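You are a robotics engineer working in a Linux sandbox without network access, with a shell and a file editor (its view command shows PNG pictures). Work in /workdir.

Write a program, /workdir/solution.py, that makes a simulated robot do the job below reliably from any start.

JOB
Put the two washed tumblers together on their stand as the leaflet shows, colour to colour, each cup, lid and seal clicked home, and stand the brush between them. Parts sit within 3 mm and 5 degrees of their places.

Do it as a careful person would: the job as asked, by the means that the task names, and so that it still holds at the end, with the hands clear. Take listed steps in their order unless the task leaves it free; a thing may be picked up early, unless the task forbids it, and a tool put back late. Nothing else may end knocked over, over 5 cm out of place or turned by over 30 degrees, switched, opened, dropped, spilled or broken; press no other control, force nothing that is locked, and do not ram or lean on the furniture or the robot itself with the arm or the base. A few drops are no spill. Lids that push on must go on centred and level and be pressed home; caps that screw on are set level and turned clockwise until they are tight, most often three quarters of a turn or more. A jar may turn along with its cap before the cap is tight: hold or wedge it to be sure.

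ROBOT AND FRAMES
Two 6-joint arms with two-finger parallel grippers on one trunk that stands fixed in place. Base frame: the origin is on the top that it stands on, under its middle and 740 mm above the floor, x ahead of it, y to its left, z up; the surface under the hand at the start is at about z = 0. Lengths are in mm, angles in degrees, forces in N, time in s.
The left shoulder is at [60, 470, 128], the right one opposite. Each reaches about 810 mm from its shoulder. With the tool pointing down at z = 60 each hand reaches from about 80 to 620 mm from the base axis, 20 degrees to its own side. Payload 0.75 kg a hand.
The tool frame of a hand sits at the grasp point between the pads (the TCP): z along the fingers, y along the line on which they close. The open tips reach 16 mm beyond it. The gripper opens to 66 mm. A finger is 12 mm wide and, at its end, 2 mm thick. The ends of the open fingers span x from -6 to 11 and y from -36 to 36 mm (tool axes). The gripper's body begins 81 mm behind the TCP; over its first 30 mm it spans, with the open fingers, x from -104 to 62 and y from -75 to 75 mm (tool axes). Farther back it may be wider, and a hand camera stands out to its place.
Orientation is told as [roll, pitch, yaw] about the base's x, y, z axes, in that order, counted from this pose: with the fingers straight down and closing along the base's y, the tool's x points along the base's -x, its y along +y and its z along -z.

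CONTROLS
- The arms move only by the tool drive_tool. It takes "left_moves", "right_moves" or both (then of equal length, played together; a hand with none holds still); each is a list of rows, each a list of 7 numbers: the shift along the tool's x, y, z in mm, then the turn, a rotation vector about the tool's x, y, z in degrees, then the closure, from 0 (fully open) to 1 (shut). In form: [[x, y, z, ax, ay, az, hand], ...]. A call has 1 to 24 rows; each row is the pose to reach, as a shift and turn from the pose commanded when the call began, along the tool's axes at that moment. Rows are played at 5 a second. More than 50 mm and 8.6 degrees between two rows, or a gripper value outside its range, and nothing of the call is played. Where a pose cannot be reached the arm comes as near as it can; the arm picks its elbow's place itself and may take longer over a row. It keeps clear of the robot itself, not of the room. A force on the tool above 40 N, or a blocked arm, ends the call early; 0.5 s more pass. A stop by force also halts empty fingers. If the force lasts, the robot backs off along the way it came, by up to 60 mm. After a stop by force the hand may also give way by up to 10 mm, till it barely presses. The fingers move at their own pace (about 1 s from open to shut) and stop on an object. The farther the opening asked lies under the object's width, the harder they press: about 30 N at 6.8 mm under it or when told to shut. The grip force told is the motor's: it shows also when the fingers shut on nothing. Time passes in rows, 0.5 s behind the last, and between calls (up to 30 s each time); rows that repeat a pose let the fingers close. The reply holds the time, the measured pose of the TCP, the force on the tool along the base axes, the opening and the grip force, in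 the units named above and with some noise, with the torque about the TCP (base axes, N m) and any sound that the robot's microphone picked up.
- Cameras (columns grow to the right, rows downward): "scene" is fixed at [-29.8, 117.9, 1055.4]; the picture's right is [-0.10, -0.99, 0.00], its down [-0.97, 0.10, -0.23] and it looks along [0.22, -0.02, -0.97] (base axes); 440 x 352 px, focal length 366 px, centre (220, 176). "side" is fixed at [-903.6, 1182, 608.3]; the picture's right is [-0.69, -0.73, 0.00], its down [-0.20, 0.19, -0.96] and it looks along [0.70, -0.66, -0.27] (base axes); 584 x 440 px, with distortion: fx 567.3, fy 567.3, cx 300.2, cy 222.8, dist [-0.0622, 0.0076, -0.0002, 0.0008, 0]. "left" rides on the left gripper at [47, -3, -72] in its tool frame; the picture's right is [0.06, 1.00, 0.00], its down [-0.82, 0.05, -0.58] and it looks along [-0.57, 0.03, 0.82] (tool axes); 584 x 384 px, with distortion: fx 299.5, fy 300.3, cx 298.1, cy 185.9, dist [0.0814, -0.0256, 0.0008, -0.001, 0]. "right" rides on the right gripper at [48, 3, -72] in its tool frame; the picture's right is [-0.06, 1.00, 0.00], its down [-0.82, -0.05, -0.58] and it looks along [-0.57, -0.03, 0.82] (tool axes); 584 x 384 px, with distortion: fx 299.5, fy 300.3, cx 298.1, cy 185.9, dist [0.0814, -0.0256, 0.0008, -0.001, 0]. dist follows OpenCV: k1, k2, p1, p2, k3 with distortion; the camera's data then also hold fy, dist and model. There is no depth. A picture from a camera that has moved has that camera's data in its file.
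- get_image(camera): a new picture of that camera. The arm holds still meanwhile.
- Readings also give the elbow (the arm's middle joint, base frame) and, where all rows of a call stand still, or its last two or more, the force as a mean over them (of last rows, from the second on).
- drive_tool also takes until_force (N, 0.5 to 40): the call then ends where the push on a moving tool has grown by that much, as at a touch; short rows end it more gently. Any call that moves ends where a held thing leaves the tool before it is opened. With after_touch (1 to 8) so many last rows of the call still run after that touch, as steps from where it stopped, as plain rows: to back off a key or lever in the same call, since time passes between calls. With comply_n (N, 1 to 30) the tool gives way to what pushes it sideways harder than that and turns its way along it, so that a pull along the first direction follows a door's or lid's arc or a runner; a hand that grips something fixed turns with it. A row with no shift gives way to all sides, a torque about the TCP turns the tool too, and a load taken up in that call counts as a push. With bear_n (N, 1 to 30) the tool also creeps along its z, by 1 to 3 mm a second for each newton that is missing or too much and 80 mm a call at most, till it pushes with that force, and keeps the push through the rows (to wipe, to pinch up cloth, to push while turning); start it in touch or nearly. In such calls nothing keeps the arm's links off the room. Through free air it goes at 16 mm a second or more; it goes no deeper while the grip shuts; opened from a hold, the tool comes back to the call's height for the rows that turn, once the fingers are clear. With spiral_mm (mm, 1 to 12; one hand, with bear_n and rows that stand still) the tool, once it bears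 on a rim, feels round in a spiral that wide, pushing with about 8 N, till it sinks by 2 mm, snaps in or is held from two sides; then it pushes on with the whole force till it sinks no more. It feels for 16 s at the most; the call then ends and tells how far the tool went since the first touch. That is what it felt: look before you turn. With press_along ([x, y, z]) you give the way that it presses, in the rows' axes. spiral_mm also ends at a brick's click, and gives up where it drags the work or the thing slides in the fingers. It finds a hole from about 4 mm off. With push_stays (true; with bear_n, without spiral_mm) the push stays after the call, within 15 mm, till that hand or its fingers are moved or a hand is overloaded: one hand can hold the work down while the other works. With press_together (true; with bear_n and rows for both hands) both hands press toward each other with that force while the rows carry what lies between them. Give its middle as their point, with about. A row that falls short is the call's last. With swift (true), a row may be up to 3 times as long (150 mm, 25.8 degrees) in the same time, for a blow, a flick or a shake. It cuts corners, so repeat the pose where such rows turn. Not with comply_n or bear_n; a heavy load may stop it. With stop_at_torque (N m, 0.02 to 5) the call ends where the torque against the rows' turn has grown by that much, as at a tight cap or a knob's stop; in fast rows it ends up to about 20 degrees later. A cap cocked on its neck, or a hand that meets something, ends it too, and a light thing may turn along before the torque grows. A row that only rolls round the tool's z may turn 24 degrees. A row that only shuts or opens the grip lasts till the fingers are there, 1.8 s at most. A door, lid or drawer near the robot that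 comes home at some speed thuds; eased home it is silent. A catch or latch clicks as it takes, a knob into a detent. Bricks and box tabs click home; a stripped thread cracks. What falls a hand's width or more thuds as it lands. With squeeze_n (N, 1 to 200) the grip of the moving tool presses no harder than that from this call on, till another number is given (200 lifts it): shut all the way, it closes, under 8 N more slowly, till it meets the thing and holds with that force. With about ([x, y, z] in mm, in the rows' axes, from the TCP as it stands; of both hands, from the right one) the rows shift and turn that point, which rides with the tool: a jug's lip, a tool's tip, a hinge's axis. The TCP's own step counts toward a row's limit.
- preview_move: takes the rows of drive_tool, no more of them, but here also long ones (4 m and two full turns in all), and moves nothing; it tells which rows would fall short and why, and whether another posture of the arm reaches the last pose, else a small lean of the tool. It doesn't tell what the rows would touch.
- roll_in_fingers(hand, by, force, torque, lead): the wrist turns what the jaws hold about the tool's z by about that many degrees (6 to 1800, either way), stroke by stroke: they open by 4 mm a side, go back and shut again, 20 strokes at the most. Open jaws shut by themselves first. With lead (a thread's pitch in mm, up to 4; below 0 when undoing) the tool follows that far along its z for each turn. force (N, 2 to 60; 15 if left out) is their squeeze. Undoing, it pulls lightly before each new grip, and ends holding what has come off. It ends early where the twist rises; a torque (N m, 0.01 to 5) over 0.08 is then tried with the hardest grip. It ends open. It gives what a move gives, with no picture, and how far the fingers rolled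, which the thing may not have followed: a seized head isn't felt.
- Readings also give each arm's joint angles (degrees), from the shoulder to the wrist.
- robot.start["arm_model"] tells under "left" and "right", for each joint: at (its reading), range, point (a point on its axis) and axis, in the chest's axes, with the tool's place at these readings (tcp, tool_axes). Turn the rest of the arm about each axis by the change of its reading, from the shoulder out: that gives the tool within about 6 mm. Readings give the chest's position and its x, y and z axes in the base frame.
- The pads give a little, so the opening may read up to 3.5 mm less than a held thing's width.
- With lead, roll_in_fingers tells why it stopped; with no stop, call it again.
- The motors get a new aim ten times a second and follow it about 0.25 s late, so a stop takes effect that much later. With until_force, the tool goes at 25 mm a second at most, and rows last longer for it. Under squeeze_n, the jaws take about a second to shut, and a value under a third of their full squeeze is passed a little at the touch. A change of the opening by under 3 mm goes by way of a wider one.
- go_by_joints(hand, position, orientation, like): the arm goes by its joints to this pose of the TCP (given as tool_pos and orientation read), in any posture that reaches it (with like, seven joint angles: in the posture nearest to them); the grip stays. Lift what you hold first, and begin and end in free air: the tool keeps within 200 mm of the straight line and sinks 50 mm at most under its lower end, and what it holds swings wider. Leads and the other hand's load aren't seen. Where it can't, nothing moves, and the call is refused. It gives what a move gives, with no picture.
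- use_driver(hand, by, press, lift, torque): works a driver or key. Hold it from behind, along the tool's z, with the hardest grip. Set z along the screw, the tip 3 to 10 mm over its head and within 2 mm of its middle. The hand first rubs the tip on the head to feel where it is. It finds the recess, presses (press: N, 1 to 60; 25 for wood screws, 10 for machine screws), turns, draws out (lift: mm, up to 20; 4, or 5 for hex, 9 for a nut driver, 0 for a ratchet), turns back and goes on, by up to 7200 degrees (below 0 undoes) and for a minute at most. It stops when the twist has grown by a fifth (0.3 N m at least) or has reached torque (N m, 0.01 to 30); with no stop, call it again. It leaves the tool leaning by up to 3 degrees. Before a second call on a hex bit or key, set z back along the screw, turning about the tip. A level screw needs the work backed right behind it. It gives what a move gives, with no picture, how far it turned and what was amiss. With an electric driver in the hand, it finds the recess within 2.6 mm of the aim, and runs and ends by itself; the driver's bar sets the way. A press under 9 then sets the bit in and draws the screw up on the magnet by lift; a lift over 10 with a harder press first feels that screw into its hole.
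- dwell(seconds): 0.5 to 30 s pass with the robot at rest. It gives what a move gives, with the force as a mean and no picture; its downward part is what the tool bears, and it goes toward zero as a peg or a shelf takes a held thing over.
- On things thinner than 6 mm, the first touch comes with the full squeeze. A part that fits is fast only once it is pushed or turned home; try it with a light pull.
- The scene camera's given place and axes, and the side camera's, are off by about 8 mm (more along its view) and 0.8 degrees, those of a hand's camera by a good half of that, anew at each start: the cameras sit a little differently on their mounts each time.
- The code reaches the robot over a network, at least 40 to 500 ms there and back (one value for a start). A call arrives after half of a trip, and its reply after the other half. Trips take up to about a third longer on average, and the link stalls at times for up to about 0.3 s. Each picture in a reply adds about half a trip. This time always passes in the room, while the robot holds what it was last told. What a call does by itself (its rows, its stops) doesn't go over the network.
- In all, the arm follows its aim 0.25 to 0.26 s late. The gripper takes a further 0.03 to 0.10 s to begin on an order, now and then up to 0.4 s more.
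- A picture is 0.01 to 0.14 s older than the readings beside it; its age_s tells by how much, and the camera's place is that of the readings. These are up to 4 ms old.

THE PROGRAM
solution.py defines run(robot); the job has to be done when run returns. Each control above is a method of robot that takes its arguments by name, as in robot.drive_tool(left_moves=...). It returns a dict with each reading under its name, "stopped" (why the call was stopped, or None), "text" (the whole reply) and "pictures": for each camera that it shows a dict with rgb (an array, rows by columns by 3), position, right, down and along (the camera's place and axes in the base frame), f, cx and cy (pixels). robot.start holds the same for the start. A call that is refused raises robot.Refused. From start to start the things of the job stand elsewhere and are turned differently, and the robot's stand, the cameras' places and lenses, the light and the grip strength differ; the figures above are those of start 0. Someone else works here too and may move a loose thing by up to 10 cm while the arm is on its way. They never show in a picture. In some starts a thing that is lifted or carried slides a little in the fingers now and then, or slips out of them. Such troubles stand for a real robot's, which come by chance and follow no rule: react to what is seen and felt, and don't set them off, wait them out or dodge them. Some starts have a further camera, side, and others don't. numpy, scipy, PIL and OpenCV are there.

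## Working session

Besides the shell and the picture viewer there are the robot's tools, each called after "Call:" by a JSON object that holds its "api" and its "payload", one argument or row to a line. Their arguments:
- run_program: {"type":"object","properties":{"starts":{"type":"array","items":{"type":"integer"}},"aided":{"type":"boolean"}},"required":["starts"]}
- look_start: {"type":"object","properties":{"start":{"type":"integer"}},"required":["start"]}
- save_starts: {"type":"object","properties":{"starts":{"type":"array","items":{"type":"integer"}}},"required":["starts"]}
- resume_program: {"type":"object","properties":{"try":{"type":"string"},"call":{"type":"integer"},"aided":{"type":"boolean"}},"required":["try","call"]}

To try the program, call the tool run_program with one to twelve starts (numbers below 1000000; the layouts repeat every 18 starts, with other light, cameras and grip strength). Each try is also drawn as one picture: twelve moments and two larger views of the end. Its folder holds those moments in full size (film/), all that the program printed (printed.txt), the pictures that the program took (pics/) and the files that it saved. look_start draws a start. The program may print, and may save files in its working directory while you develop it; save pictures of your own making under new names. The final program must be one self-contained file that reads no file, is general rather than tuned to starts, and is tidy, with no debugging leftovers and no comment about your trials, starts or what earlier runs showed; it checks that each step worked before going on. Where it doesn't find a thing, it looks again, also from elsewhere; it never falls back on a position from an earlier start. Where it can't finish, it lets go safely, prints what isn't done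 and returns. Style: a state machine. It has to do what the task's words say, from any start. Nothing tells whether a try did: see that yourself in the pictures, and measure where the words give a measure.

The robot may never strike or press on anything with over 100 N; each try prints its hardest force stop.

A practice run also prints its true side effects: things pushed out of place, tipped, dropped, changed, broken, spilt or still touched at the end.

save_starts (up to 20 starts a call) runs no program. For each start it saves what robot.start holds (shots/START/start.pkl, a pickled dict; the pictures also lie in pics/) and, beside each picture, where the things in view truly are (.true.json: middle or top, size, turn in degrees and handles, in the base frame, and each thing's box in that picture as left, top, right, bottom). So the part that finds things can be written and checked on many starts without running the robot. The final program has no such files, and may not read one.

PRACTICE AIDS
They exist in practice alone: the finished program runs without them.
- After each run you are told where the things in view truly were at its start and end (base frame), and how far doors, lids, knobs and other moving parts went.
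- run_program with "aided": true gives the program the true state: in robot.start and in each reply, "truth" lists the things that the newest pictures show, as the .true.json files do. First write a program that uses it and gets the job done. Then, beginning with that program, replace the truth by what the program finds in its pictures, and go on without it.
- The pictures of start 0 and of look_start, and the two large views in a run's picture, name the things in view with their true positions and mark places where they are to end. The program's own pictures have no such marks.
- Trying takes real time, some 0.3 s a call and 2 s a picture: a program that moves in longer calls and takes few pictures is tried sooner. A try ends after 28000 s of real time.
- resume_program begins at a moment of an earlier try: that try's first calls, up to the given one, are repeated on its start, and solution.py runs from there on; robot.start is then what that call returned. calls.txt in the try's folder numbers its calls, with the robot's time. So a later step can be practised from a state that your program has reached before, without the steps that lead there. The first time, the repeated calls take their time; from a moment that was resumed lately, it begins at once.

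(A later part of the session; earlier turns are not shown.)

View /workdir/runs/002_start3/pics/000_scene.png

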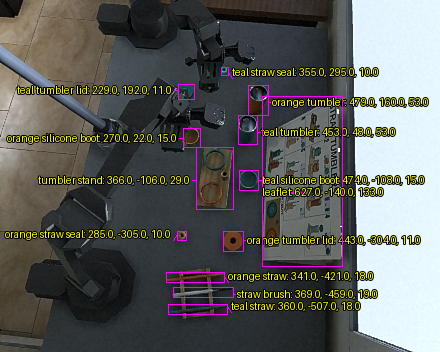

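```bash
cd /workdir; python3 -c "
from PIL import Image
W=Image.new('RGB',(584*3,384*3))
for j,i in enumerate([1,2,3,4,5,7,10,13,17]):
    W.paste(Image.open(f'shots/{i}/pics/000_right.png').rotate(180),((j%3)*584,(j//3)*384))
W.save('/tmp/r.png')
"
```

```text
(no output)
```

View /tmp/r.png

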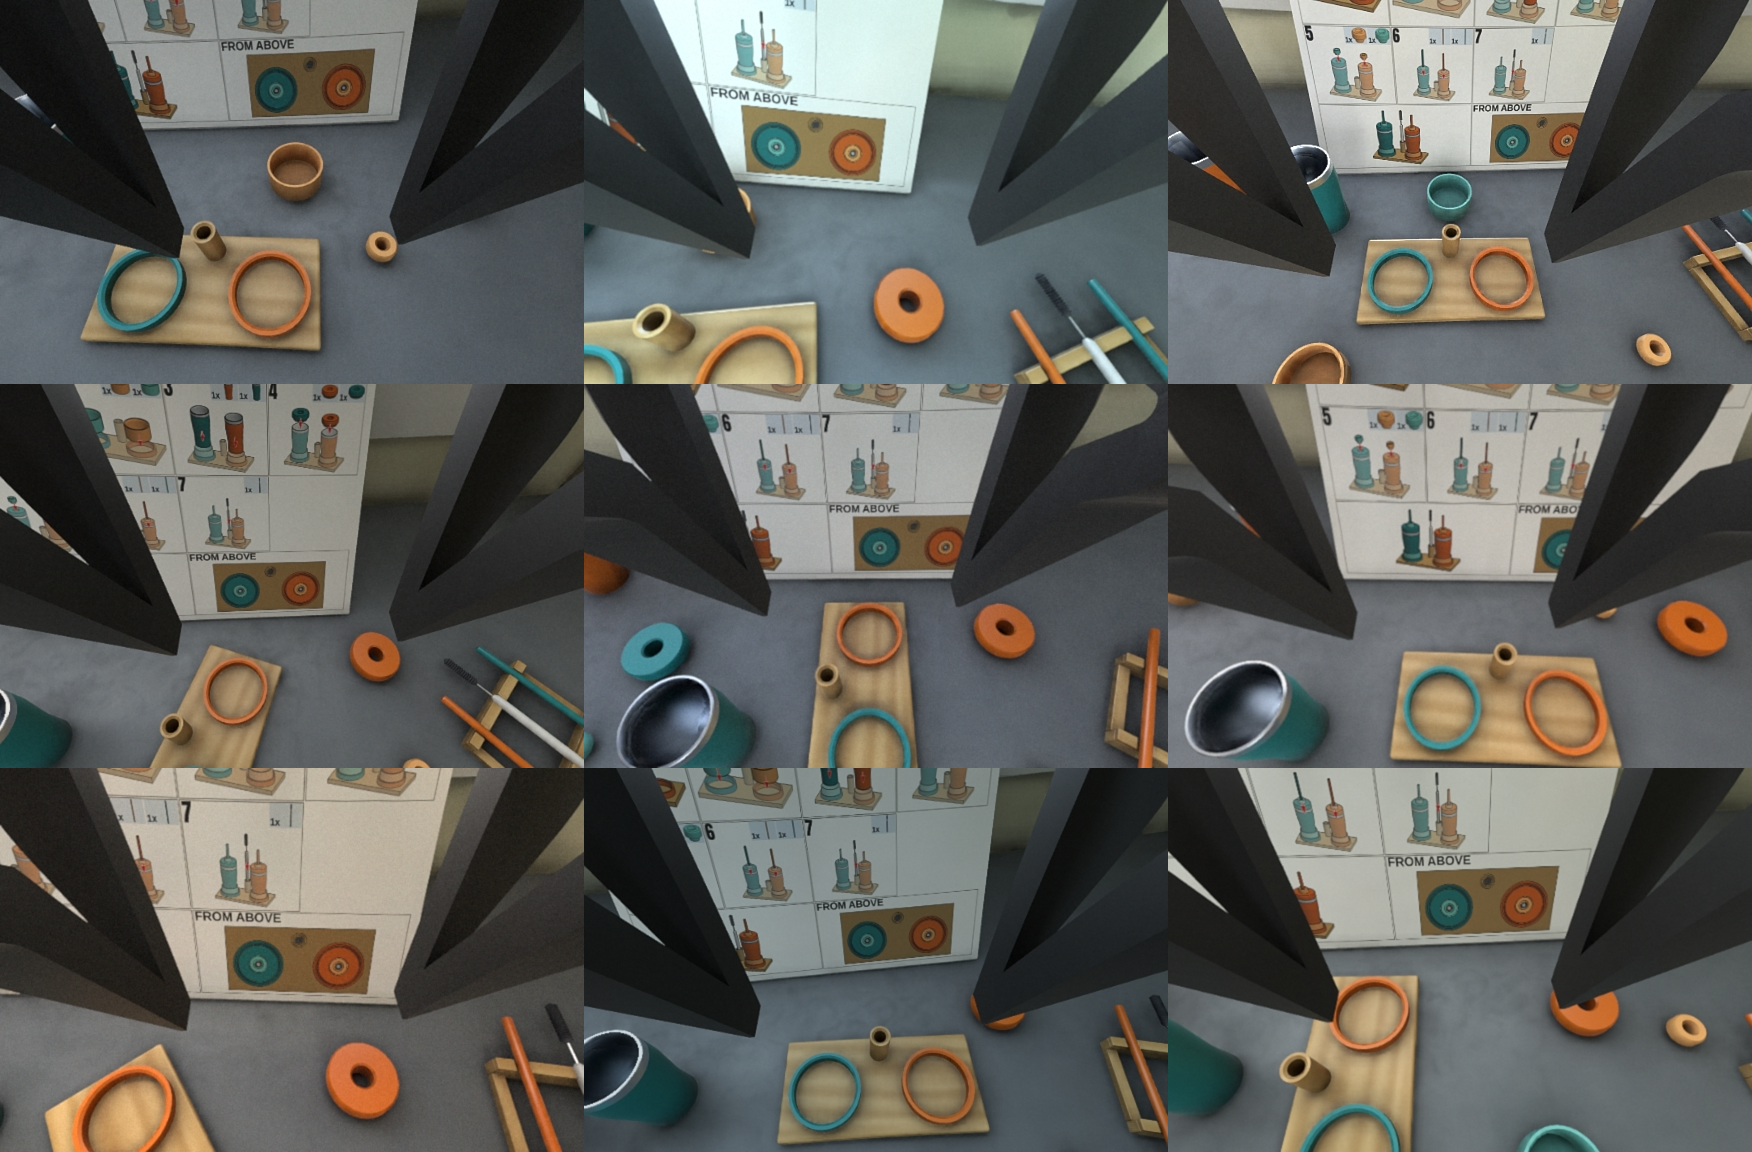

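```bash
mkdir -p /workdir/dev; cd /workdir/dev; cat > lib0.py <<'EOF'
import numpy as np, cv2, pickle, time
from scipy.spatial.transform import Rotation as Rot
R0=np.diag([-1.,1,-1])
def rpy2R(o): return Rot.from_euler('xyz',o,degrees=True).as_matrix()@R0
def R2rpy(R): return Rot.from_matrix(R@R0).as_euler('xyz',degrees=True)
def Rz(a): return Rot.from_euler('z',a,degrees=True).as_matrix()
def Ry(a): return Rot.from_euler('y',a,degrees=True).as_matrix()
def pose(yaw,lean): return Rz(yaw)@Ry(-lean)@R0
class Rig:
    def __init__(s,robot):
        s.r=robot; s.last=robot.start; s.log=[('start',{},robot.start)]
        s.cmd={h:[np.array(s.last[h+'_tool_pos']),rpy2R([0,0,0])] for h in('left','right')}
        s.grip={'left':0.,'right':0.}
    def call(s,name,**k):
        t=time.time()
        o=getattr(s.r,name)(**k); s.log.append((name,k,o))
        if 'left_tool_pos' in o: s.last=o
        return o
    def meas(s,h): return np.array(s.last[h+'_tool_pos']),rpy2R(s.last[h+'_orientation'])
    def move(s,h,p,R,g=None,step=40,ang=8,hold=0,**k):
        if g is not None: s.grip[h]=g
        p=np.array(p,float)
        while True:
            p0,Rc=s.cmd[h]
            d=Rc.T@(p-p0); w=Rot.from_matrix(Rc.T@R).as_rotvec(degrees=True)
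            n=max(1,int(np.ceil(max(np.linalg.norm(d)/step,np.linalg.norm(w)/ang))))
            m=min(n,24-hold)
            rows=[[*(d*i/n),*(w*i/n),s.grip[h]] for i in range(1,m+1)]
            rows+=[rows[-1]]*hold
            o=s.call('drive_tool',**{h+'_moves':[[float(x) for x in r] for r in rows]},**k)
            s.cmd[h]=[p0+Rc@d*m/n,Rc@Rot.from_rotvec(w*m/n,degrees=True).as_matrix()]
            if o['stopped']: print('STOP',o['stopped']); return o
            if m==n: return o
    def show(s,h,tag=''):
        p,R=s.meas(h); pc,Rc=s.cmd[h]; L=s.last
        print(tag,h,'t',L['clock'],'meas',p,L[h+'_orientation'],'m-c',np.round(p-pc,1),np.round(Rot.from_matrix(R@Rc.T).as_rotvec(degrees=True),1),'F',L[h+'_contact_force'],'w',L[h+'_grip_width'],L[h+'_gripper_force'])
    def pic(s,c): return s.call('get_image',camera=c)
    def save(s): pickle.dump(s.log,open('log.pkl','wb'))
EOF
cat > e1.py <<'EOF'
def run(robot):
    g=Rig(robot)
    T={t['name']:t for t in robot.start['truth']}
    print(robot.start.keys())
    h='right'
    o=g.move(h,[380,-30,230],pose(0,30)); g.show(h); print(o['text']); print(o.keys(), list(o['pictures']))
    o=g.pic(h); print(o['text']); print(o.keys())
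    for y,z,x in[(-60,200,480),(40,200,480),(140,200,470),(140,140,450),(40,140,450),(-60,140,450)]:
        g.move(h,[x,y,z],pose(0 if y<100 else 10,35)); g.show(h); g.pic(h)
    g.move(h,[330,-100,200],pose(0,0)); g.show(h)
    for name in['orange tumbler lid','orange straw seal','teal silicone boot']:
        c=np.array(T[name]['centre'])
        g.move(h,c+[0,0,130],pose(0,0)); g.show(h)
        g.move(h,c+[0,0,50],pose(0,0)); g.show(h); g.pic(h)
        g.move(h,c+[0,0,130],pose(0,0)); g.show(h)
    g.save()
EOF
cat lib0.py e1.py > ../solution.py
```

```text
(no output)
```

Call:
{"api": "run_program", "payload": {
  "starts": [0],
  "aided": true
}}

```text
start 0: the program ran to its end; ended at 21 s after 27 calls; force stops 0; side effects: none; picture: runs/003_start0/film.png
truly, at the start (base frame, mm): tumbler stand middle [353.0, 73.0, 29.0], turned -50.0 degrees; teal silicone boot middle [298.0, -89.0, 15.0], turned -76.0 degrees; teal straw middle [210.0, -365.0, 18.0], turned -122.0 degrees; orange silicone boot middle [132.0, 203.0, 15.0], turned -135.0 degrees; orange straw middle [257.0, -291.0, 18.0], turned -122.0 degrees; straw brush middle [250.0, -338.0, 19.0], turned -122.0 degrees; teal tumbler middle [428.0, 236.0, 53.0], turned -112.0 degrees; teal tumbler lid middle [247.0, 300.0, 11.0], turned -123.0 degrees; teal straw seal middle [336.0, 431.0, 10.0], turned -68.0 degrees; orange tumbler middle [494.0, 338.0, 53.0], turned 115.0 degrees; orange tumbler lid middle [430.0, -142.0, 11.0], turned -68.0 degrees; orange straw seal middle [354.0, -186.0, 10.0], turned -101.0 degrees; leaflet middle [583.0, 48.0, 133.0], turned -90.0 degrees; straw rest middle [233.0, -328.0, 10.0], turned -122.0 degrees
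truly, at the end (base frame, mm): tumbler stand middle [353.0, 73.0, 29.0], turned -50.0 degrees; teal silicone boot middle [298.0, -89.0, 15.0], turned -76.0 degrees; teal straw middle [210.0, -365.0, 18.0], turned -122.0 degrees; orange silicone boot middle [132.0, 203.0, 15.0], turned -135.0 degrees; orange straw middle [257.0, -291.0, 18.0], turned -122.0 degrees; straw brush middle [250.0, -338.0, 19.0], turned -122.0 degrees; teal tumbler middle [428.0, 236.0, 53.0], turned -112.0 degrees; teal tumbler lid middle [247.0, 300.0, 11.0], turned -123.0 degrees; teal straw seal middle [336.0, 431.0, 10.0], turned -68.0 degrees; orange tumbler middle [494.0, 338.0, 53.0], turned 115.0 degrees; orange tumbler lid middle [430.0, -142.0, 11.0], turned -68.0 degrees; orange straw seal middle [354.0, -186.0, 10.0], turned -101.0 degrees; straw rest middle [233.0, -328.0, 10.0], turned -122.0 degrees; leaflet middle [583.0, 48.0, 133.0], turned -90.0 degrees
, 'left_joint angles', 'left_elbow', 'right_tool_pos', 'right_orientation', 'right_contact_force', 'right_ft_torque', 'right_grip_width', 'right_gripper_force', 'right_joint angles', 'right_elbow', "right joints allow a turn about the tool's z of", 'chest position', 'chest axes', 'truth', 'pictures']) []
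taken
dict_keys(['stopped', 'text', 'taken', 'truth', 'pictures'])
 right t 2.8 meas [478.9 -64.7 202.8] [-0.1, -34.3, -0.1] m-c [-1.1 -4.7  2.8] [-0.1  0.7 -0.2] F [-0.7, -0.4, 0.4] w 66.0 0.1
 right t 4.0 meas [479.3  -5.8 201. ] [-0.4, -34.3, 0.7] m-c [ -0.7 -45.8   1. ] [-0.3  0.7  0.5] F [-2.1, -2.1, -0.7] w 66.0 0.0
 right t 4.8 meas [480.   -5.7 199.1] [-0.6, -34.2, 0.7] m-c [  10.  -145.7   -0.9] [-0.6  0.8 -9.6] F [-0.9, -2.3, 0.2] w 66.0 0.0
 right t 6.0 meas [459.1  -1.5 124.3] [-1.8, -33.6, 1.2] m-c [   9.1 -141.5  -15.7] [-1.6  1.2 -9.8] F [2.5, 4.2, 0.1] w 66.0 0.2
 right t 7.2 meas [440.3 -98.1 130.4] [-1.9, -33.9, -8.4] m-c [  -9.7 -138.1   -9.6] [-1.5  1.2 -9.5] F [1.2, 3.5, 0.2] w 66.0 0.0
 right t 8.4 meas [ 425.4 -196.   136. ] [-1.2, -34.0, -9.1] m-c [ -24.6 -136.    -4. ] [-0.9  1.1 -9.8] F [1.5, 1.7, -0.5] w 66.0 0.1
 right t 10.1 meas [ 300.2 -217.7  194.5] [-1.1, 0.8, -9.7] m-c [ -29.8 -117.7   -5.5] [-1.   0.9 -9.7] F [-0.3, 0.2, -2.2] w 66.0 0.1
 right t 11.4 meas [ 387.9 -278.1  144.4] [-0.3, 0.8, -9.8] m-c [ -42.1 -136.1    3.4] [-0.2  0.8 -9.8] F [-1.5, -1.6, -0.8] w 66.0 0.0
 right t 12.4 meas [ 392.4 -274.9   69. ] [0.2, 0.3, -9.8] m-c [ -37.6 -132.9    8. ] [ 0.2  0.3 -9.8] F [-0.1, 1.2, 1.1] w 66.0 0.0
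 right t 13.6 meas [ 389.7 -276.9  133.1] [-0.8, 1.5, -9.8] m-c [ -40.3 -134.9   -7.9] [-0.7  1.6 -9.8] F [-0.2, 0.2, -1.4] w 66.0 0.0
 right t 14.8 meas [ 309.6 -304.6  141.4] [-0.4, 1.0, -9.7] m-c [ -44.4 -118.6    1.4] [-0.3  1.  -9.7] F [0.9, 0.7, -1.1] w 66.0 0.1
 right t 15.9 meas [ 309.1 -305.    66.6] [0.3, 0.2, -9.7] m-c [ -44.9 -119.     6.6] [ 0.3  0.2 -9.7] F [-0.2, 0.8, 1.0] w 66.0 0.1
 right t 17.2 meas [ 306.4 -306.7  136.1] [-0.6, 1.2, -9.7] m-c [ -47.6 -120.7   -3.9] [-0.5  1.2 -9.7] F [0.3, 0.8, -0.9] w 66.0 0.2
 right t 18.3 meas [ 266.7 -202.6  147.2] [0.0, 0.4, -9.6] m-c [ -31.3 -113.6    2.2] [ 0.   0.4 -9.6] F [-1.2, -1.0, -1.3] w 66.0 0.0
 right t 19.5 meas [ 268.  -200.6   71.6] [0.2, 0.2, -9.8] m-c [ -30.  -111.6    6.6] [ 0.2  0.2 -9.8] F [0.1, -0.6, 1.0] w 66.0 0.0
 right t 20.7 meas [ 269.  -202.3  141.2] [-1.0, 0.9, -9.8] m-c [ -29.  -113.3   -3.8] [-0.9  1.  -9.8] F [0.0, 0.6, -1.5] w 66.0 0.0
```

```bash
cd /workdir; ls runs/003_start0 runs/003_start0/*/; head -c 3500 runs/003_start0/printed.txt; cat runs/003_start0/calls.txt | head; python3 -c "
import pickle
L=pickle.load(open('runs/003_start0/log.pkl','rb'))
print(L[5][2]['text'])
print(L[2][2]['truth'][0])
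"
```

```text
runs/003_start0:
calls.txt
film
film.png
log.pkl
pics
printed.txt
solution.py

runs/003_start0/film/:
00_0s.png
01_0s.png
02_6s.png
03_6s.png
04_6s.png
05_11s.png
06_11s.png
07_17s.png
08_17s.png
09_17s.png
10_21s.png
11_21s.png

runs/003_start0/pics/:
000_left.json
000_left.png
000_right.json
000_right.png
000_scene.json
000_scene.png
000_side.json
000_side.png
002_right.json
002_right.png
004_right.json
004_right.png
006_right.json
006_right.png
008_right.json
008_right.png
011_right.json
011_right.png
013_right.json
013_right.png
015_right.json
015_right.png
020_right.json
020_right.png
024_right.json
024_right.png
029_right.json
029_right.png
dict_keys(['stopped', 'text', 'clock', 'left_tool_pos', 'left_orientation', 'left_contact_force', 'left_ft_torque', 'left_grip_width', 'left_gripper_force', 'left_joint angles', 'left_elbow', 'right_tool_pos', 'right_orientation', 'right_contact_force', 'right_ft_torque', 'right_grip_width', 'right_gripper_force', 'right_joint angles', 'right_elbow', 'chest position', 'chest axes', 'truth', 'pictures', 'arm_model'])
 right t 1.6 meas [379.2 -29.3 220.5] [-2.0, -28.5, 1.3] m-c [-0.8  0.7 -9.5] [-1.8  1.5  0.3] F [2.2, 5.6, 1.2] w 66.0 0.0
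clock: 1.6
left_tool_pos: [323.7, 451.2, 258.1]
left_orientation: [0.2, 0.7, 0.0]
left_contact_force: [0.4, 0.4, -0.7]
left_ft_torque: [-0.01, 0.04, 0.02]
left_grip_width: 66.0
left_gripper_force: 0.0
left_joint angles: [4.2, -17.3, 0.0, 102.3, -0.1, 95.6, 4.1]
left_elbow: [28.0, 472.0, 432.1]
right_tool_pos: [379.2, -29.3, 220.5]
right_orientation: [-2.0, -28.5, 1.3]
right_contact_force: [2.2, 5.6, 1.2]
right_ft_torque: [-0.03, 0.05, -0.02]
right_grip_width: 66.0
right_gripper_force: 0.0
right_joint angles: [63.3, 29.8, 0.0, 53.1, -26.0, 85.2, 61.9]
right_elbow: [150.2, -291.1, 358.9]
right joints allow a turn about the tool's z of: [110.0, -230.0]
chest position: [-0.1, -0.0, 128.1]
chest axes: [[1.0, 0.0, 0.0], [0.0, 1.0, 0.0], [0.0, 0.0, 1.0]]
dict_keys(['stopped', 'text', 'clock', 'left_tool_pos', 'left_orientation', 'left_contact_force', 'left_ft_torque', 'left_grip_width', 'left_gripper_force', 'left_joint angles', 'left_elbow', 'right_tool_pos', 'right_orientation', 'right_contact_force', 'right_ft_torque', 'right_grip_width', 'right_gripper_force', 'right_joint angles', 'right_elbow', "right joints allow a turn about the tool's z of", 'chest position', 'chest axes', 'truth', 'pictures']) []
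taken
dict_keys(['stopped', 'text', 'taken', 'truth', 'pictures'])
 right t 2.8 meas [478.9 -64.7 202.8] [-0.1, -34.3, -0.1] m-c [-1.1 -4.7  2.8] [-0.1  0.7 -0.2] F [-0.7, -0.4, 0.4] w 66.0 0.1
 right t 4.0 meas [479.3  -5.8 201. ] [-0.4, -34.3, 0.7] m-c [ -0.7 -45.8   1. ] [-0.3  0.7  0.5] F [-2.1, -2.1, -0.7] w 66.0 0.0
 right t 4.8 meas [480.   -5.7 199.1] [-0.6, -34.2, 0.7] m-c [  10.  -145.7   -0.9] [-0.6  0.8 -9.6] F [-0.9, -2.3, 0.2] w 66.0 0.0
 right t 6.0 meas [459.1  -1.5 124.3] [-1.8, -33.6, 1.2] m-c [   9.1 -141.5  -15.7] [-1.6  1.2 -9.8] F [2.5, 4.2, 0.1] w 66.0 0.2
 right t 7.2 meas [440.3 -98.1 130.4] [-1.9, -33.9, -8.4] m-c [  -9.7 -138.1   -9.6] [-1.5  1.2 -9.5] F [1.2, 3.5, 0.2] w 66.0 0.0
 right t 8.4 meas [ 425.4 -196.   136. ] [-1.2, -34.0, -9.1] m-c [ -24.6 -136.    -4. ] [-0.9  1.1 -9.8] F [1.5, 1.7, -0.5] w 66.0 0.1
 right t 10.1 meas [ 300.2 -217.7  194.5] [-1.1, 0.8, -9.7] m-c [ -29.8 -117.7   -5.5] [-1.   0.9 -9.7] F [-0.3, 0.2, -2.2] w 66.0 0.1
 right t 11.4 meas [ 387.9 -278.1  144.4] [-0.3, 0.8, -9.8] m-c [ -42.1 -136.1    3.4] [-0.2  0.8 -9.8] F [-1.5, -1.6, -0.8] w 66.0 0.0
 right t 12.4 meas [ 392.4 -274.9   69. ] [0.2, 0.3, -9.8] m-c [ -37.6 -132.9    8. ] [ 0.2  0.3 -9.8] F [-0.1, 1.2, 1.1] w 66.0 0.0
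 right t 13.6 meas [ 389.7 -276.9  133.1] [-0.8, 1.5, -9.8] m-c [ -40.3 -134.9   -7.9] [-0.7  1.6 -9.8] F [-0.2, 0.2, -1.4] w 66.0 0.0
 right t 14.8 meas [ 309.6 -304.6  141.4] [-0.4, 1.0, -9.7] m-c [ -44.4 -118.6    1.4] [-0.3  1.  -9.7] F [0.9, 0.7, -1.1] w 66.0 0.1
 right t 15.9 meas [ 309.1 -305.    66.6] [0.3, 0.2, -9.7] m-c [ -44.9 -119.     6.6] [ 0.3  0.2 -9.7] F [-0.2, 0.8, 1.0] w 66.0 0.1
 right t 17.2 meas [ 306.4 -306.7  136.1] [-0.6, 1.2, -9.7] m-c [ -47.6 -120.7 1 1.6 s drive_tool
2 1.6 s get_image
3 2.8 s drive_tool
4 2.9 s get_image
5 4.0 s drive_tool
6 4.0 s get_image
7 4.8 s drive_tool
8 4.9 s get_image
9 6.0 s drive_tool
10 6.0 s get_image
clock: 4.0
left_tool_pos: [323.7, 451.2, 258.1]
left_orientation: [0.2, 0.6, 0.0]
left_contact_force: [-0.1, 0.6, 1.1]
left_ft_torque: [0.05, 0.08, 0.0]
left_grip_width: 66.0
left_gripper_force: 0.1
left_joint angles: [4.2, -17.3, 0.0, 102.3, -0.1, 95.6, 4.1]
left_elbow: [28.0, 472.0, 432.1]
right_tool_pos: [479.3, -5.8, 201.0]
right_orientation: [-0.4, -34.3, 0.7]
right_contact_force: [-2.1, -2.1, -0.7]
right_ft_torque: [0.08, -0.04, 0.04]
right_grip_width: 66.0
right_gripper_force: 0.0
right_joint angles: [56.5, 53.1, 0.0, 16.3, -28.1, 90.0, 50.7]
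right_elbow: [211.9, -240.1, 261.0]
right hand out of reach, approached as far as the arm can: row 2 (row 2: the arm is stretched; short by 11.0 mm and 0.0 degrees)
right joints allow a turn about the tool's z of: [120.0, -220.0]
chest position: [-0.1, -0.0, 128.1]
chest axes: [[1.0, 0.0, 0.0], [0.0, 1.0, 0.0], [0.0, 0.0, 1.0]]
{'name': 'tumbler stand', 'centre': [353.0, 73.0, 29.0], 'size': [200.0, 96.0, 57.0], 'yaw': -50.0, 'tilt': 0, 'foot_top_z': [0.0, 57.0]}
```

View /workdir/runs/003_start0/film.png

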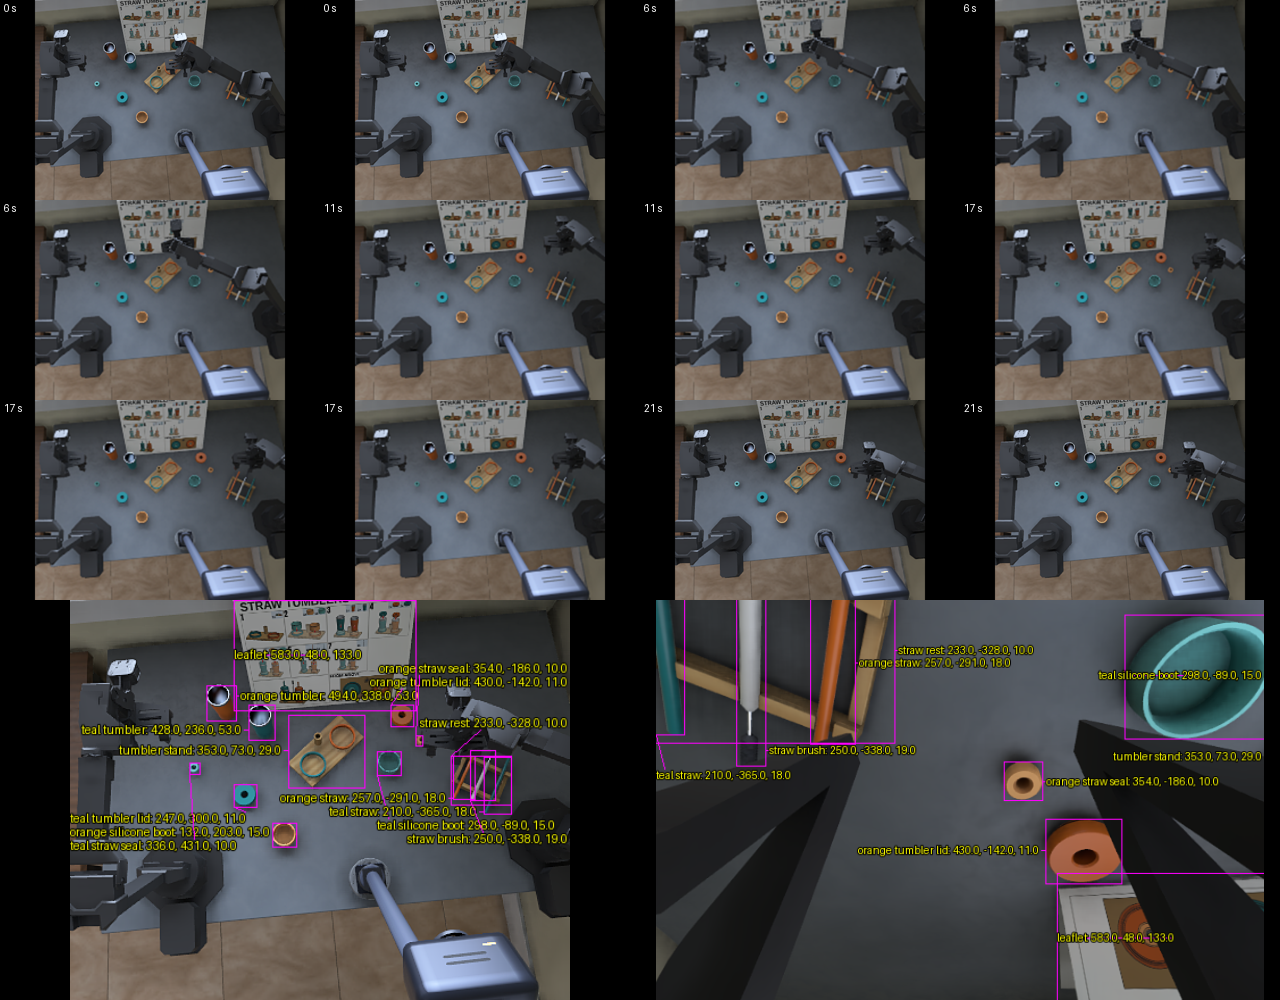

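```bash
cd /workdir; cat > dev/mont.py <<'EOF'
import sys
from PIL import Image, ImageDraw
def mont(files,out,cols=3,scale=1.0,rot=True,crop=None):
    ims=[]
    for f in files:
        im=Image.open(f).convert('RGB')
        if rot and ('right' in f.split('/')[-1] or 'left' in f.split('/')[-1]): im=im.rotate(180)
        if crop: im=im.crop(crop)
        im=im.resize((int(im.width*scale),int(im.height*scale)),Image.BICUBIC)
        ImageDraw.Draw(im).text((3,3),f.split('/')[-1],fill=(255,255,0))
        ims.append(im)
    w=max(i.width for i in ims);h=max(i.height for i in ims)
    W=Image.new('RGB',(w*cols,h*((len(ims)+cols-1)//cols)))
    for j,im in enumerate(ims): W.paste(im,((j%cols)*w,(j//cols)*h))
    W.save(out)
if __name__=='__main__':
    import argparse
    a=argparse.ArgumentParser(); a.add_argument('f',nargs='+'); a.add_argument('-o',default='/tmp/m.png'); a.add_argument('-c',type=int,default=3); a.add_argument('-s',type=float,default=1); a.add_argument('--crop',type=int,nargs=4); a.add_argument('--norot',action='store_true')
    a=a.parse_args(); mont(a.f,a.o,a.c,a.s,not a.norot,a.crop)
EOF
python3 dev/mont.py runs/003_start0/pics/{002,004,006,011}_right.png -c 2 -s 1.5
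```

```text
(no output)
```

View /tmp/m.png

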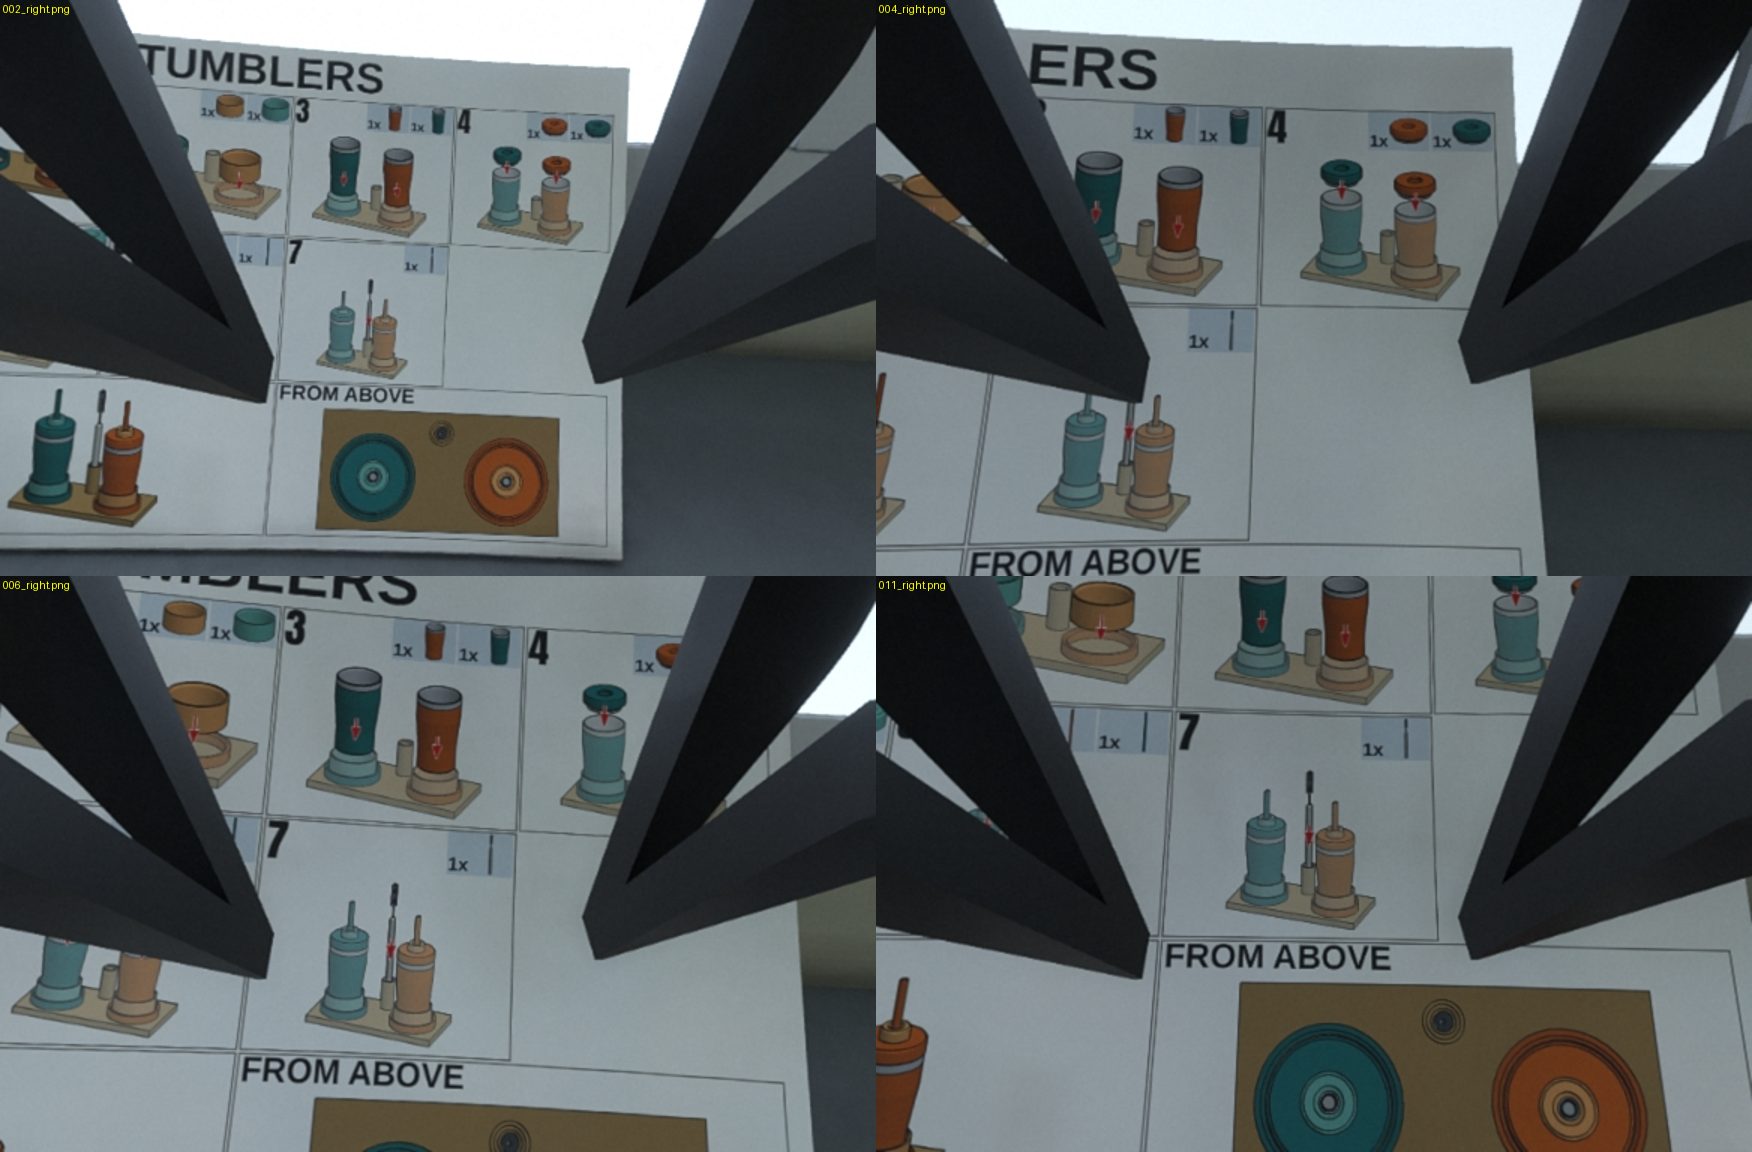

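```bash
cd /workdir; python3 - <<'EOF'
import pickle,numpy as np
from scipy.spatial.transform import Rotation as Rot
np.set_printoptions(precision=2,suppress=True,linewidth=150)
# canonical geometry at zero joint readings
for st in (0,3,7):
  s=pickle.load(open(f'shots/{st}/start.pkl','rb'))
  for h in('left','right'):
    m=s['arm_model'][h]; P=np.array(m['point']);A=np.array(m['axis']);q=np.array(m['at']);t=np.array(m['tcp']);R=np.array(m['tool_axes']).T
    for j in range(7):
        if j==2: continue
        Q=Rot.from_rotvec(-A[j]/np.linalg.norm(A[j])*q[j],degrees=True).as_matrix()
        for k in range(j+1,7): P[k]=P[j]+Q@(P[k]-P[j]);A[k]=Q@A[k]
        t=P[j]+Q@(t-P[j]);R=Q@R
    if st==0: print(h);print(np.c_[P,A]);print(t);print(R)
    else: print(h,P[3],P[5],t)
EOF
cd dev; cat > e2.py <<'EOF'
def run(robot):
    g=Rig(robot)
    h='right'
    def gj(p,R):
        o=g.call('go_by_joints',hand=h,position=[float(x) for x in p],orientation=[float(x) for x in R2rpy(R)]); g.cmd[h]=[np.array(p,float),R]; return o
    p=np.array([230.,-150,150]);R=pose(40,0)
    o=gj(p,R); g.show(h,'gj'); print(o['text'])
    for i in range(3): g.call('dwell',seconds=1); g.show(h,'dwell')
    for ax in range(3):
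        for d in [2]*8+[-2]*12+[2]*4:
            p=p+np.eye(3)[ax]*d
            g.move(h,p,R); g.show(h,f'ax{ax} {d}')
        g.call('dwell',seconds=3); g.show(h,'dwell')
    # press on the table
    p=np.array([200.,-180,50]); g.move(h,p,R,g=1,hold=4); g.show(h,'low')
    for i in range(16):
        p=p-[0,0,5]; o=g.move(h,p,R,hold=1); g.show(h,'press')
        if o['stopped']: break
    p=np.array([200.,-180,50]); g.move(h,p,R,g=1,hold=4); g.show(h,'low')
    o=g.move(h,p-[0,0,60],R,step=5,until_force=5); g.show(h,'until'); print(o['text'])
    o=g.call('drive_tool',right_moves=[[0,0,0,0,0,0,1]]*3); g.show(h,'still')
    o=g.call('drive_tool',right_moves=[[0,0,0,0,0,0,1]]*10,bear_n=15); g.show(h,'bear'); print(o['text'])
    o=g.call('drive_tool',right_moves=[[0,0,0,0,0,0,1]]*3); g.show(h,'still')
    o=g.call('drive_tool',right_moves=[[0,0,-40,0,0,0,1]]*3); g.show(h,'up40')
    g.save()
EOF
cat lib0.py e2.py > ../solution.py
```

```text
left
[[ 60.   470.   -48.     0.     0.    -1.  ]
 [ 60.   470.    -0.     0.     1.     0.  ]
 [ 60.   470.    -0.     0.     0.     0.  ]
 [119.62 469.96 300.02   0.     1.    -0.  ]
 [119.61 469.96 499.99  -0.    -0.    -1.  ]
 [119.7  470.02 600.01   0.     1.    -0.  ]
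 [119.79 469.97 704.72  -0.     0.    -1.  ]]
[119.7  469.95 799.73]
[[ 1.  0. -0.]
 [-0.  1. -0.]
 [ 0.  0.  1.]]
right
[[  60.   -470.    -48.      0.      0.      1.  ]
 [  60.   -470.      0.     -0.      1.      0.  ]
 [  60.   -470.      0.      0.      0.      0.  ]
 [ 119.57 -470.02  300.06   -0.      1.      0.  ]
 [ 119.56 -470.05  500.02    0.     -0.      1.  ]
 [ 119.6  -470.01  599.97    0.      1.      0.  ]
 [ 119.53 -469.99  704.68    0.     -0.      1.  ]]
[ 119.52 -470.05  799.69]
[[ 1. -0. -0.]
 [ 0.  1.  0.]
 [ 0. -0.  1.]]
left [119.51 470.01 300.02] [119.53 470.05 600.02] [119.51 469.98 799.75]
right [ 119.57 -469.94  300.06] [ 119.64 -469.99  599.99] [ 119.52 -469.89  799.71]
left [119.55 470.03 300.08] [119.53 469.98 600.11] [119.57 469.97 799.94]
right [ 119.57 -469.99  300.01] [ 119.53 -469.96  599.97] [ 119.49 -470.06  799.7 ]
```

Call:
{"api": "run_program", "payload": {
  "starts": [0]
}}

```text
start 0: the program ran to its end; ended at 94 s after 95 calls; force stops 1, the hardest at 47 N; side effects: none; picture: runs/004_start0/film.png
truly, at the start (base frame, mm): tumbler stand middle [353.0, 73.0, 29.0], turned -50.0 degrees; teal silicone boot middle [298.0, -89.0, 15.0], turned -76.0 degrees; teal straw middle [210.0, -365.0, 18.0], turned -122.0 degrees; orange silicone boot middle [132.0, 203.0, 15.0], turned -135.0 degrees; orange straw middle [257.0, -291.0, 18.0], turned -122.0 degrees; straw brush middle [250.0, -338.0, 19.0], turned -122.0 degrees; teal tumbler middle [428.0, 236.0, 53.0], turned -112.0 degrees; teal tumbler lid middle [247.0, 300.0, 11.0], turned -123.0 degrees; teal straw seal middle [336.0, 431.0, 10.0], turned -68.0 degrees; orange tumbler middle [494.0, 338.0, 53.0], turned 115.0 degrees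; orange tumbler lid middle [430.0, -142.0, 11.0], turned -68.0 degrees; orange straw seal middle [354.0, -186.0, 10.0], turned -101.0 degrees; leaflet middle [583.0, 48.0, 133.0], turned -90.0 degrees; straw rest middle [233.0, -328.0, 10.0], turned -122.0 degrees
truly, at the end (base frame, mm): tumbler stand middle [353.0, 73.0, 29.0], turned -50.0 degrees; teal silicone boot middle [298.0, -89.0, 15.0], turned -76.0 degrees; teal straw middle [210.0, -365.0, 18.0], turned -122.0 degrees; orange silicone boot middle [132.0, 203.0, 15.0], turned -135.0 degrees; orange straw middle [257.0, -291.0, 18.0], turned -122.0 degrees; straw brush middle [250.0, -338.0, 19.0], turned -122.0 degrees; teal tumbler middle [428.0, 236.0, 53.0], turned -112.0 degrees; teal tumbler lid middle [247.0, 300.0, 11.0], turned -123.0 degrees; teal straw seal middle [336.0, 431.0, 10.0], turned -68.0 degrees; orange tumbler middle [494.0, 338.0, 53.0], turned 115.0 degrees; orange tumbler lid middle [430.0, -142.0, 11.0], turned -68.0 degrees; orange straw seal middle [354.0, -186.0, 10.0], turned -101.0 degrees; straw rest middle [233.0, -328.0, 10.0], turned -122.0 degrees; leaflet middle [583.0, 48.0, 133.0], turned -90.0 degrees
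 t 87.5 meas [ 200.4 -180.9   16.8] [0.1, -0.1, 39.8] m-c [ 0.4 -0.9 26.8] [ 0.1 -0.  -0.2] F [-0.5, -0.7, -0.9] w 0.0 0.0
clock: 87.5
left_tool_pos: [323.4, 451.3, 258.6]
left_orientation: [0.2, 0.7, 0.0]
left_contact_force: [-0.3, -0.6, -0.2]
left_ft_torque: [-0.02, 0.0, 0.01]
left_grip_width: 66.0
left_gripper_force: 0.1
left_joint angles: [4.2, -17.3, 0.0, 102.3, -0.1, 95.8, 4.1]
left_elbow: [28.0, 472.0, 432.1]
right_tool_pos: [200.4, -180.9, 16.8]
right_orientation: [0.1, -0.1, 39.8]
right_contact_force: [-0.5, -0.7, -0.9]
right_ft_torque: [0.07, -0.03, 0.01]
right_grip_width: 0.0
right_gripper_force: 0.0
right_joint angles: [64.1, 7.6, 0.0, 124.5, 0.0, 47.8, 24.2]
right_elbow: [103.2, -381.1, 417.9]
right joints allow a turn about the tool's z of: [150.0, -200.0]
chest position: [-0.1, -0.0, 128.1]
chest axes: [[1.0, 0.0, 0.0], [0.0, 1.0, 0.0], [0.0, 0.0, 1.0]]
stops so far: 1, the hardest at 47 N
stopped in row 12 (right hand): the force on the tool changed by as much as was asked; the commanded pose now lies on the row's line, as far along as the tool got
still right t 88.7 meas [ 200.4 -180.9   16.8] [0.0, -0.1, 39.8] m-c [ 0.4 -0.9 26.8] [ 0.1 -0.1 -0.2] F [-0.3, -0.1, -0.1] w 0.0 0.1
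bear right t 91.2 meas [ 200.2 -180.9   16.5] [0.2, -0.3, 39.8] m-c [ 0.2 -0.9 26.5] [ 0.3 -0.1 -0.2] F [-4.0, -9.2, 27.2] w 0.0 0.0
clock: 91.2
left_tool_pos: [323.4, 451.3, 258.6]
left_orientation: [0.2, 0.7, 0.0]
left_contact_force: [0.5, 0.6, -0.6]
left_mean force: [-0.15, 0.19, -0.25]
left_ft_torque: [0.02, 0.02, -0.01]
left_grip_width: 66.0
left_gripper_force: 0.0
left_joint angles: [4.2, -17.3, 0.0, 102.3, -0.1, 95.8, 4.1]
left_elbow: [28.0, 472.0, 432.1]
right_tool_pos: [200.2, -180.9, 16.5]
right_orientation: [0.2, -0.3, 39.8]
right_contact_force: [-4.0, -9.2, 27.2]
right_mean force: [-3.03, -5.89, 17.07]
right_ft_torque: [-0.2, 0.11, -0.01]
right_grip_width: 0.0
right_gripper_force: 0.0
right_joint angles: [64.1, 7.5, 0.0, 124.7, 0.1, 47.5, 24.2]
right_elbow: [103.0, -382.1, 418.1]
right joints allow a turn about the tool's z of: [150.0, -200.0]
chest position: [-0.1, -0.0, 128.1]
chest axes: [[1.0, 0.0, 0.0002], [0.0, 1.0, -0.0002], [-0.0002, 0.0002, 1.0]]
stops so far: 1, the hardest at 47 N
still right t 92.4 meas [ 200.2 -180.9   16.5] [0.2, -0.3, 39.8] m-c [ 0.2 -0.9 26.5] [ 0.3 -0.1 -0.2] F [-3.8, -8.4, 27.0] w 0.0 0.0
up40 right t 93.5 meas [ 198.6 -184.9   39.3] [-0.4, 1.0, 39.8] m-c [-1.4 -4.9 49.3] [-0.9  0.5 -0.2] F [0.7, -0.4, -2.4] w 0.0 0.0
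```

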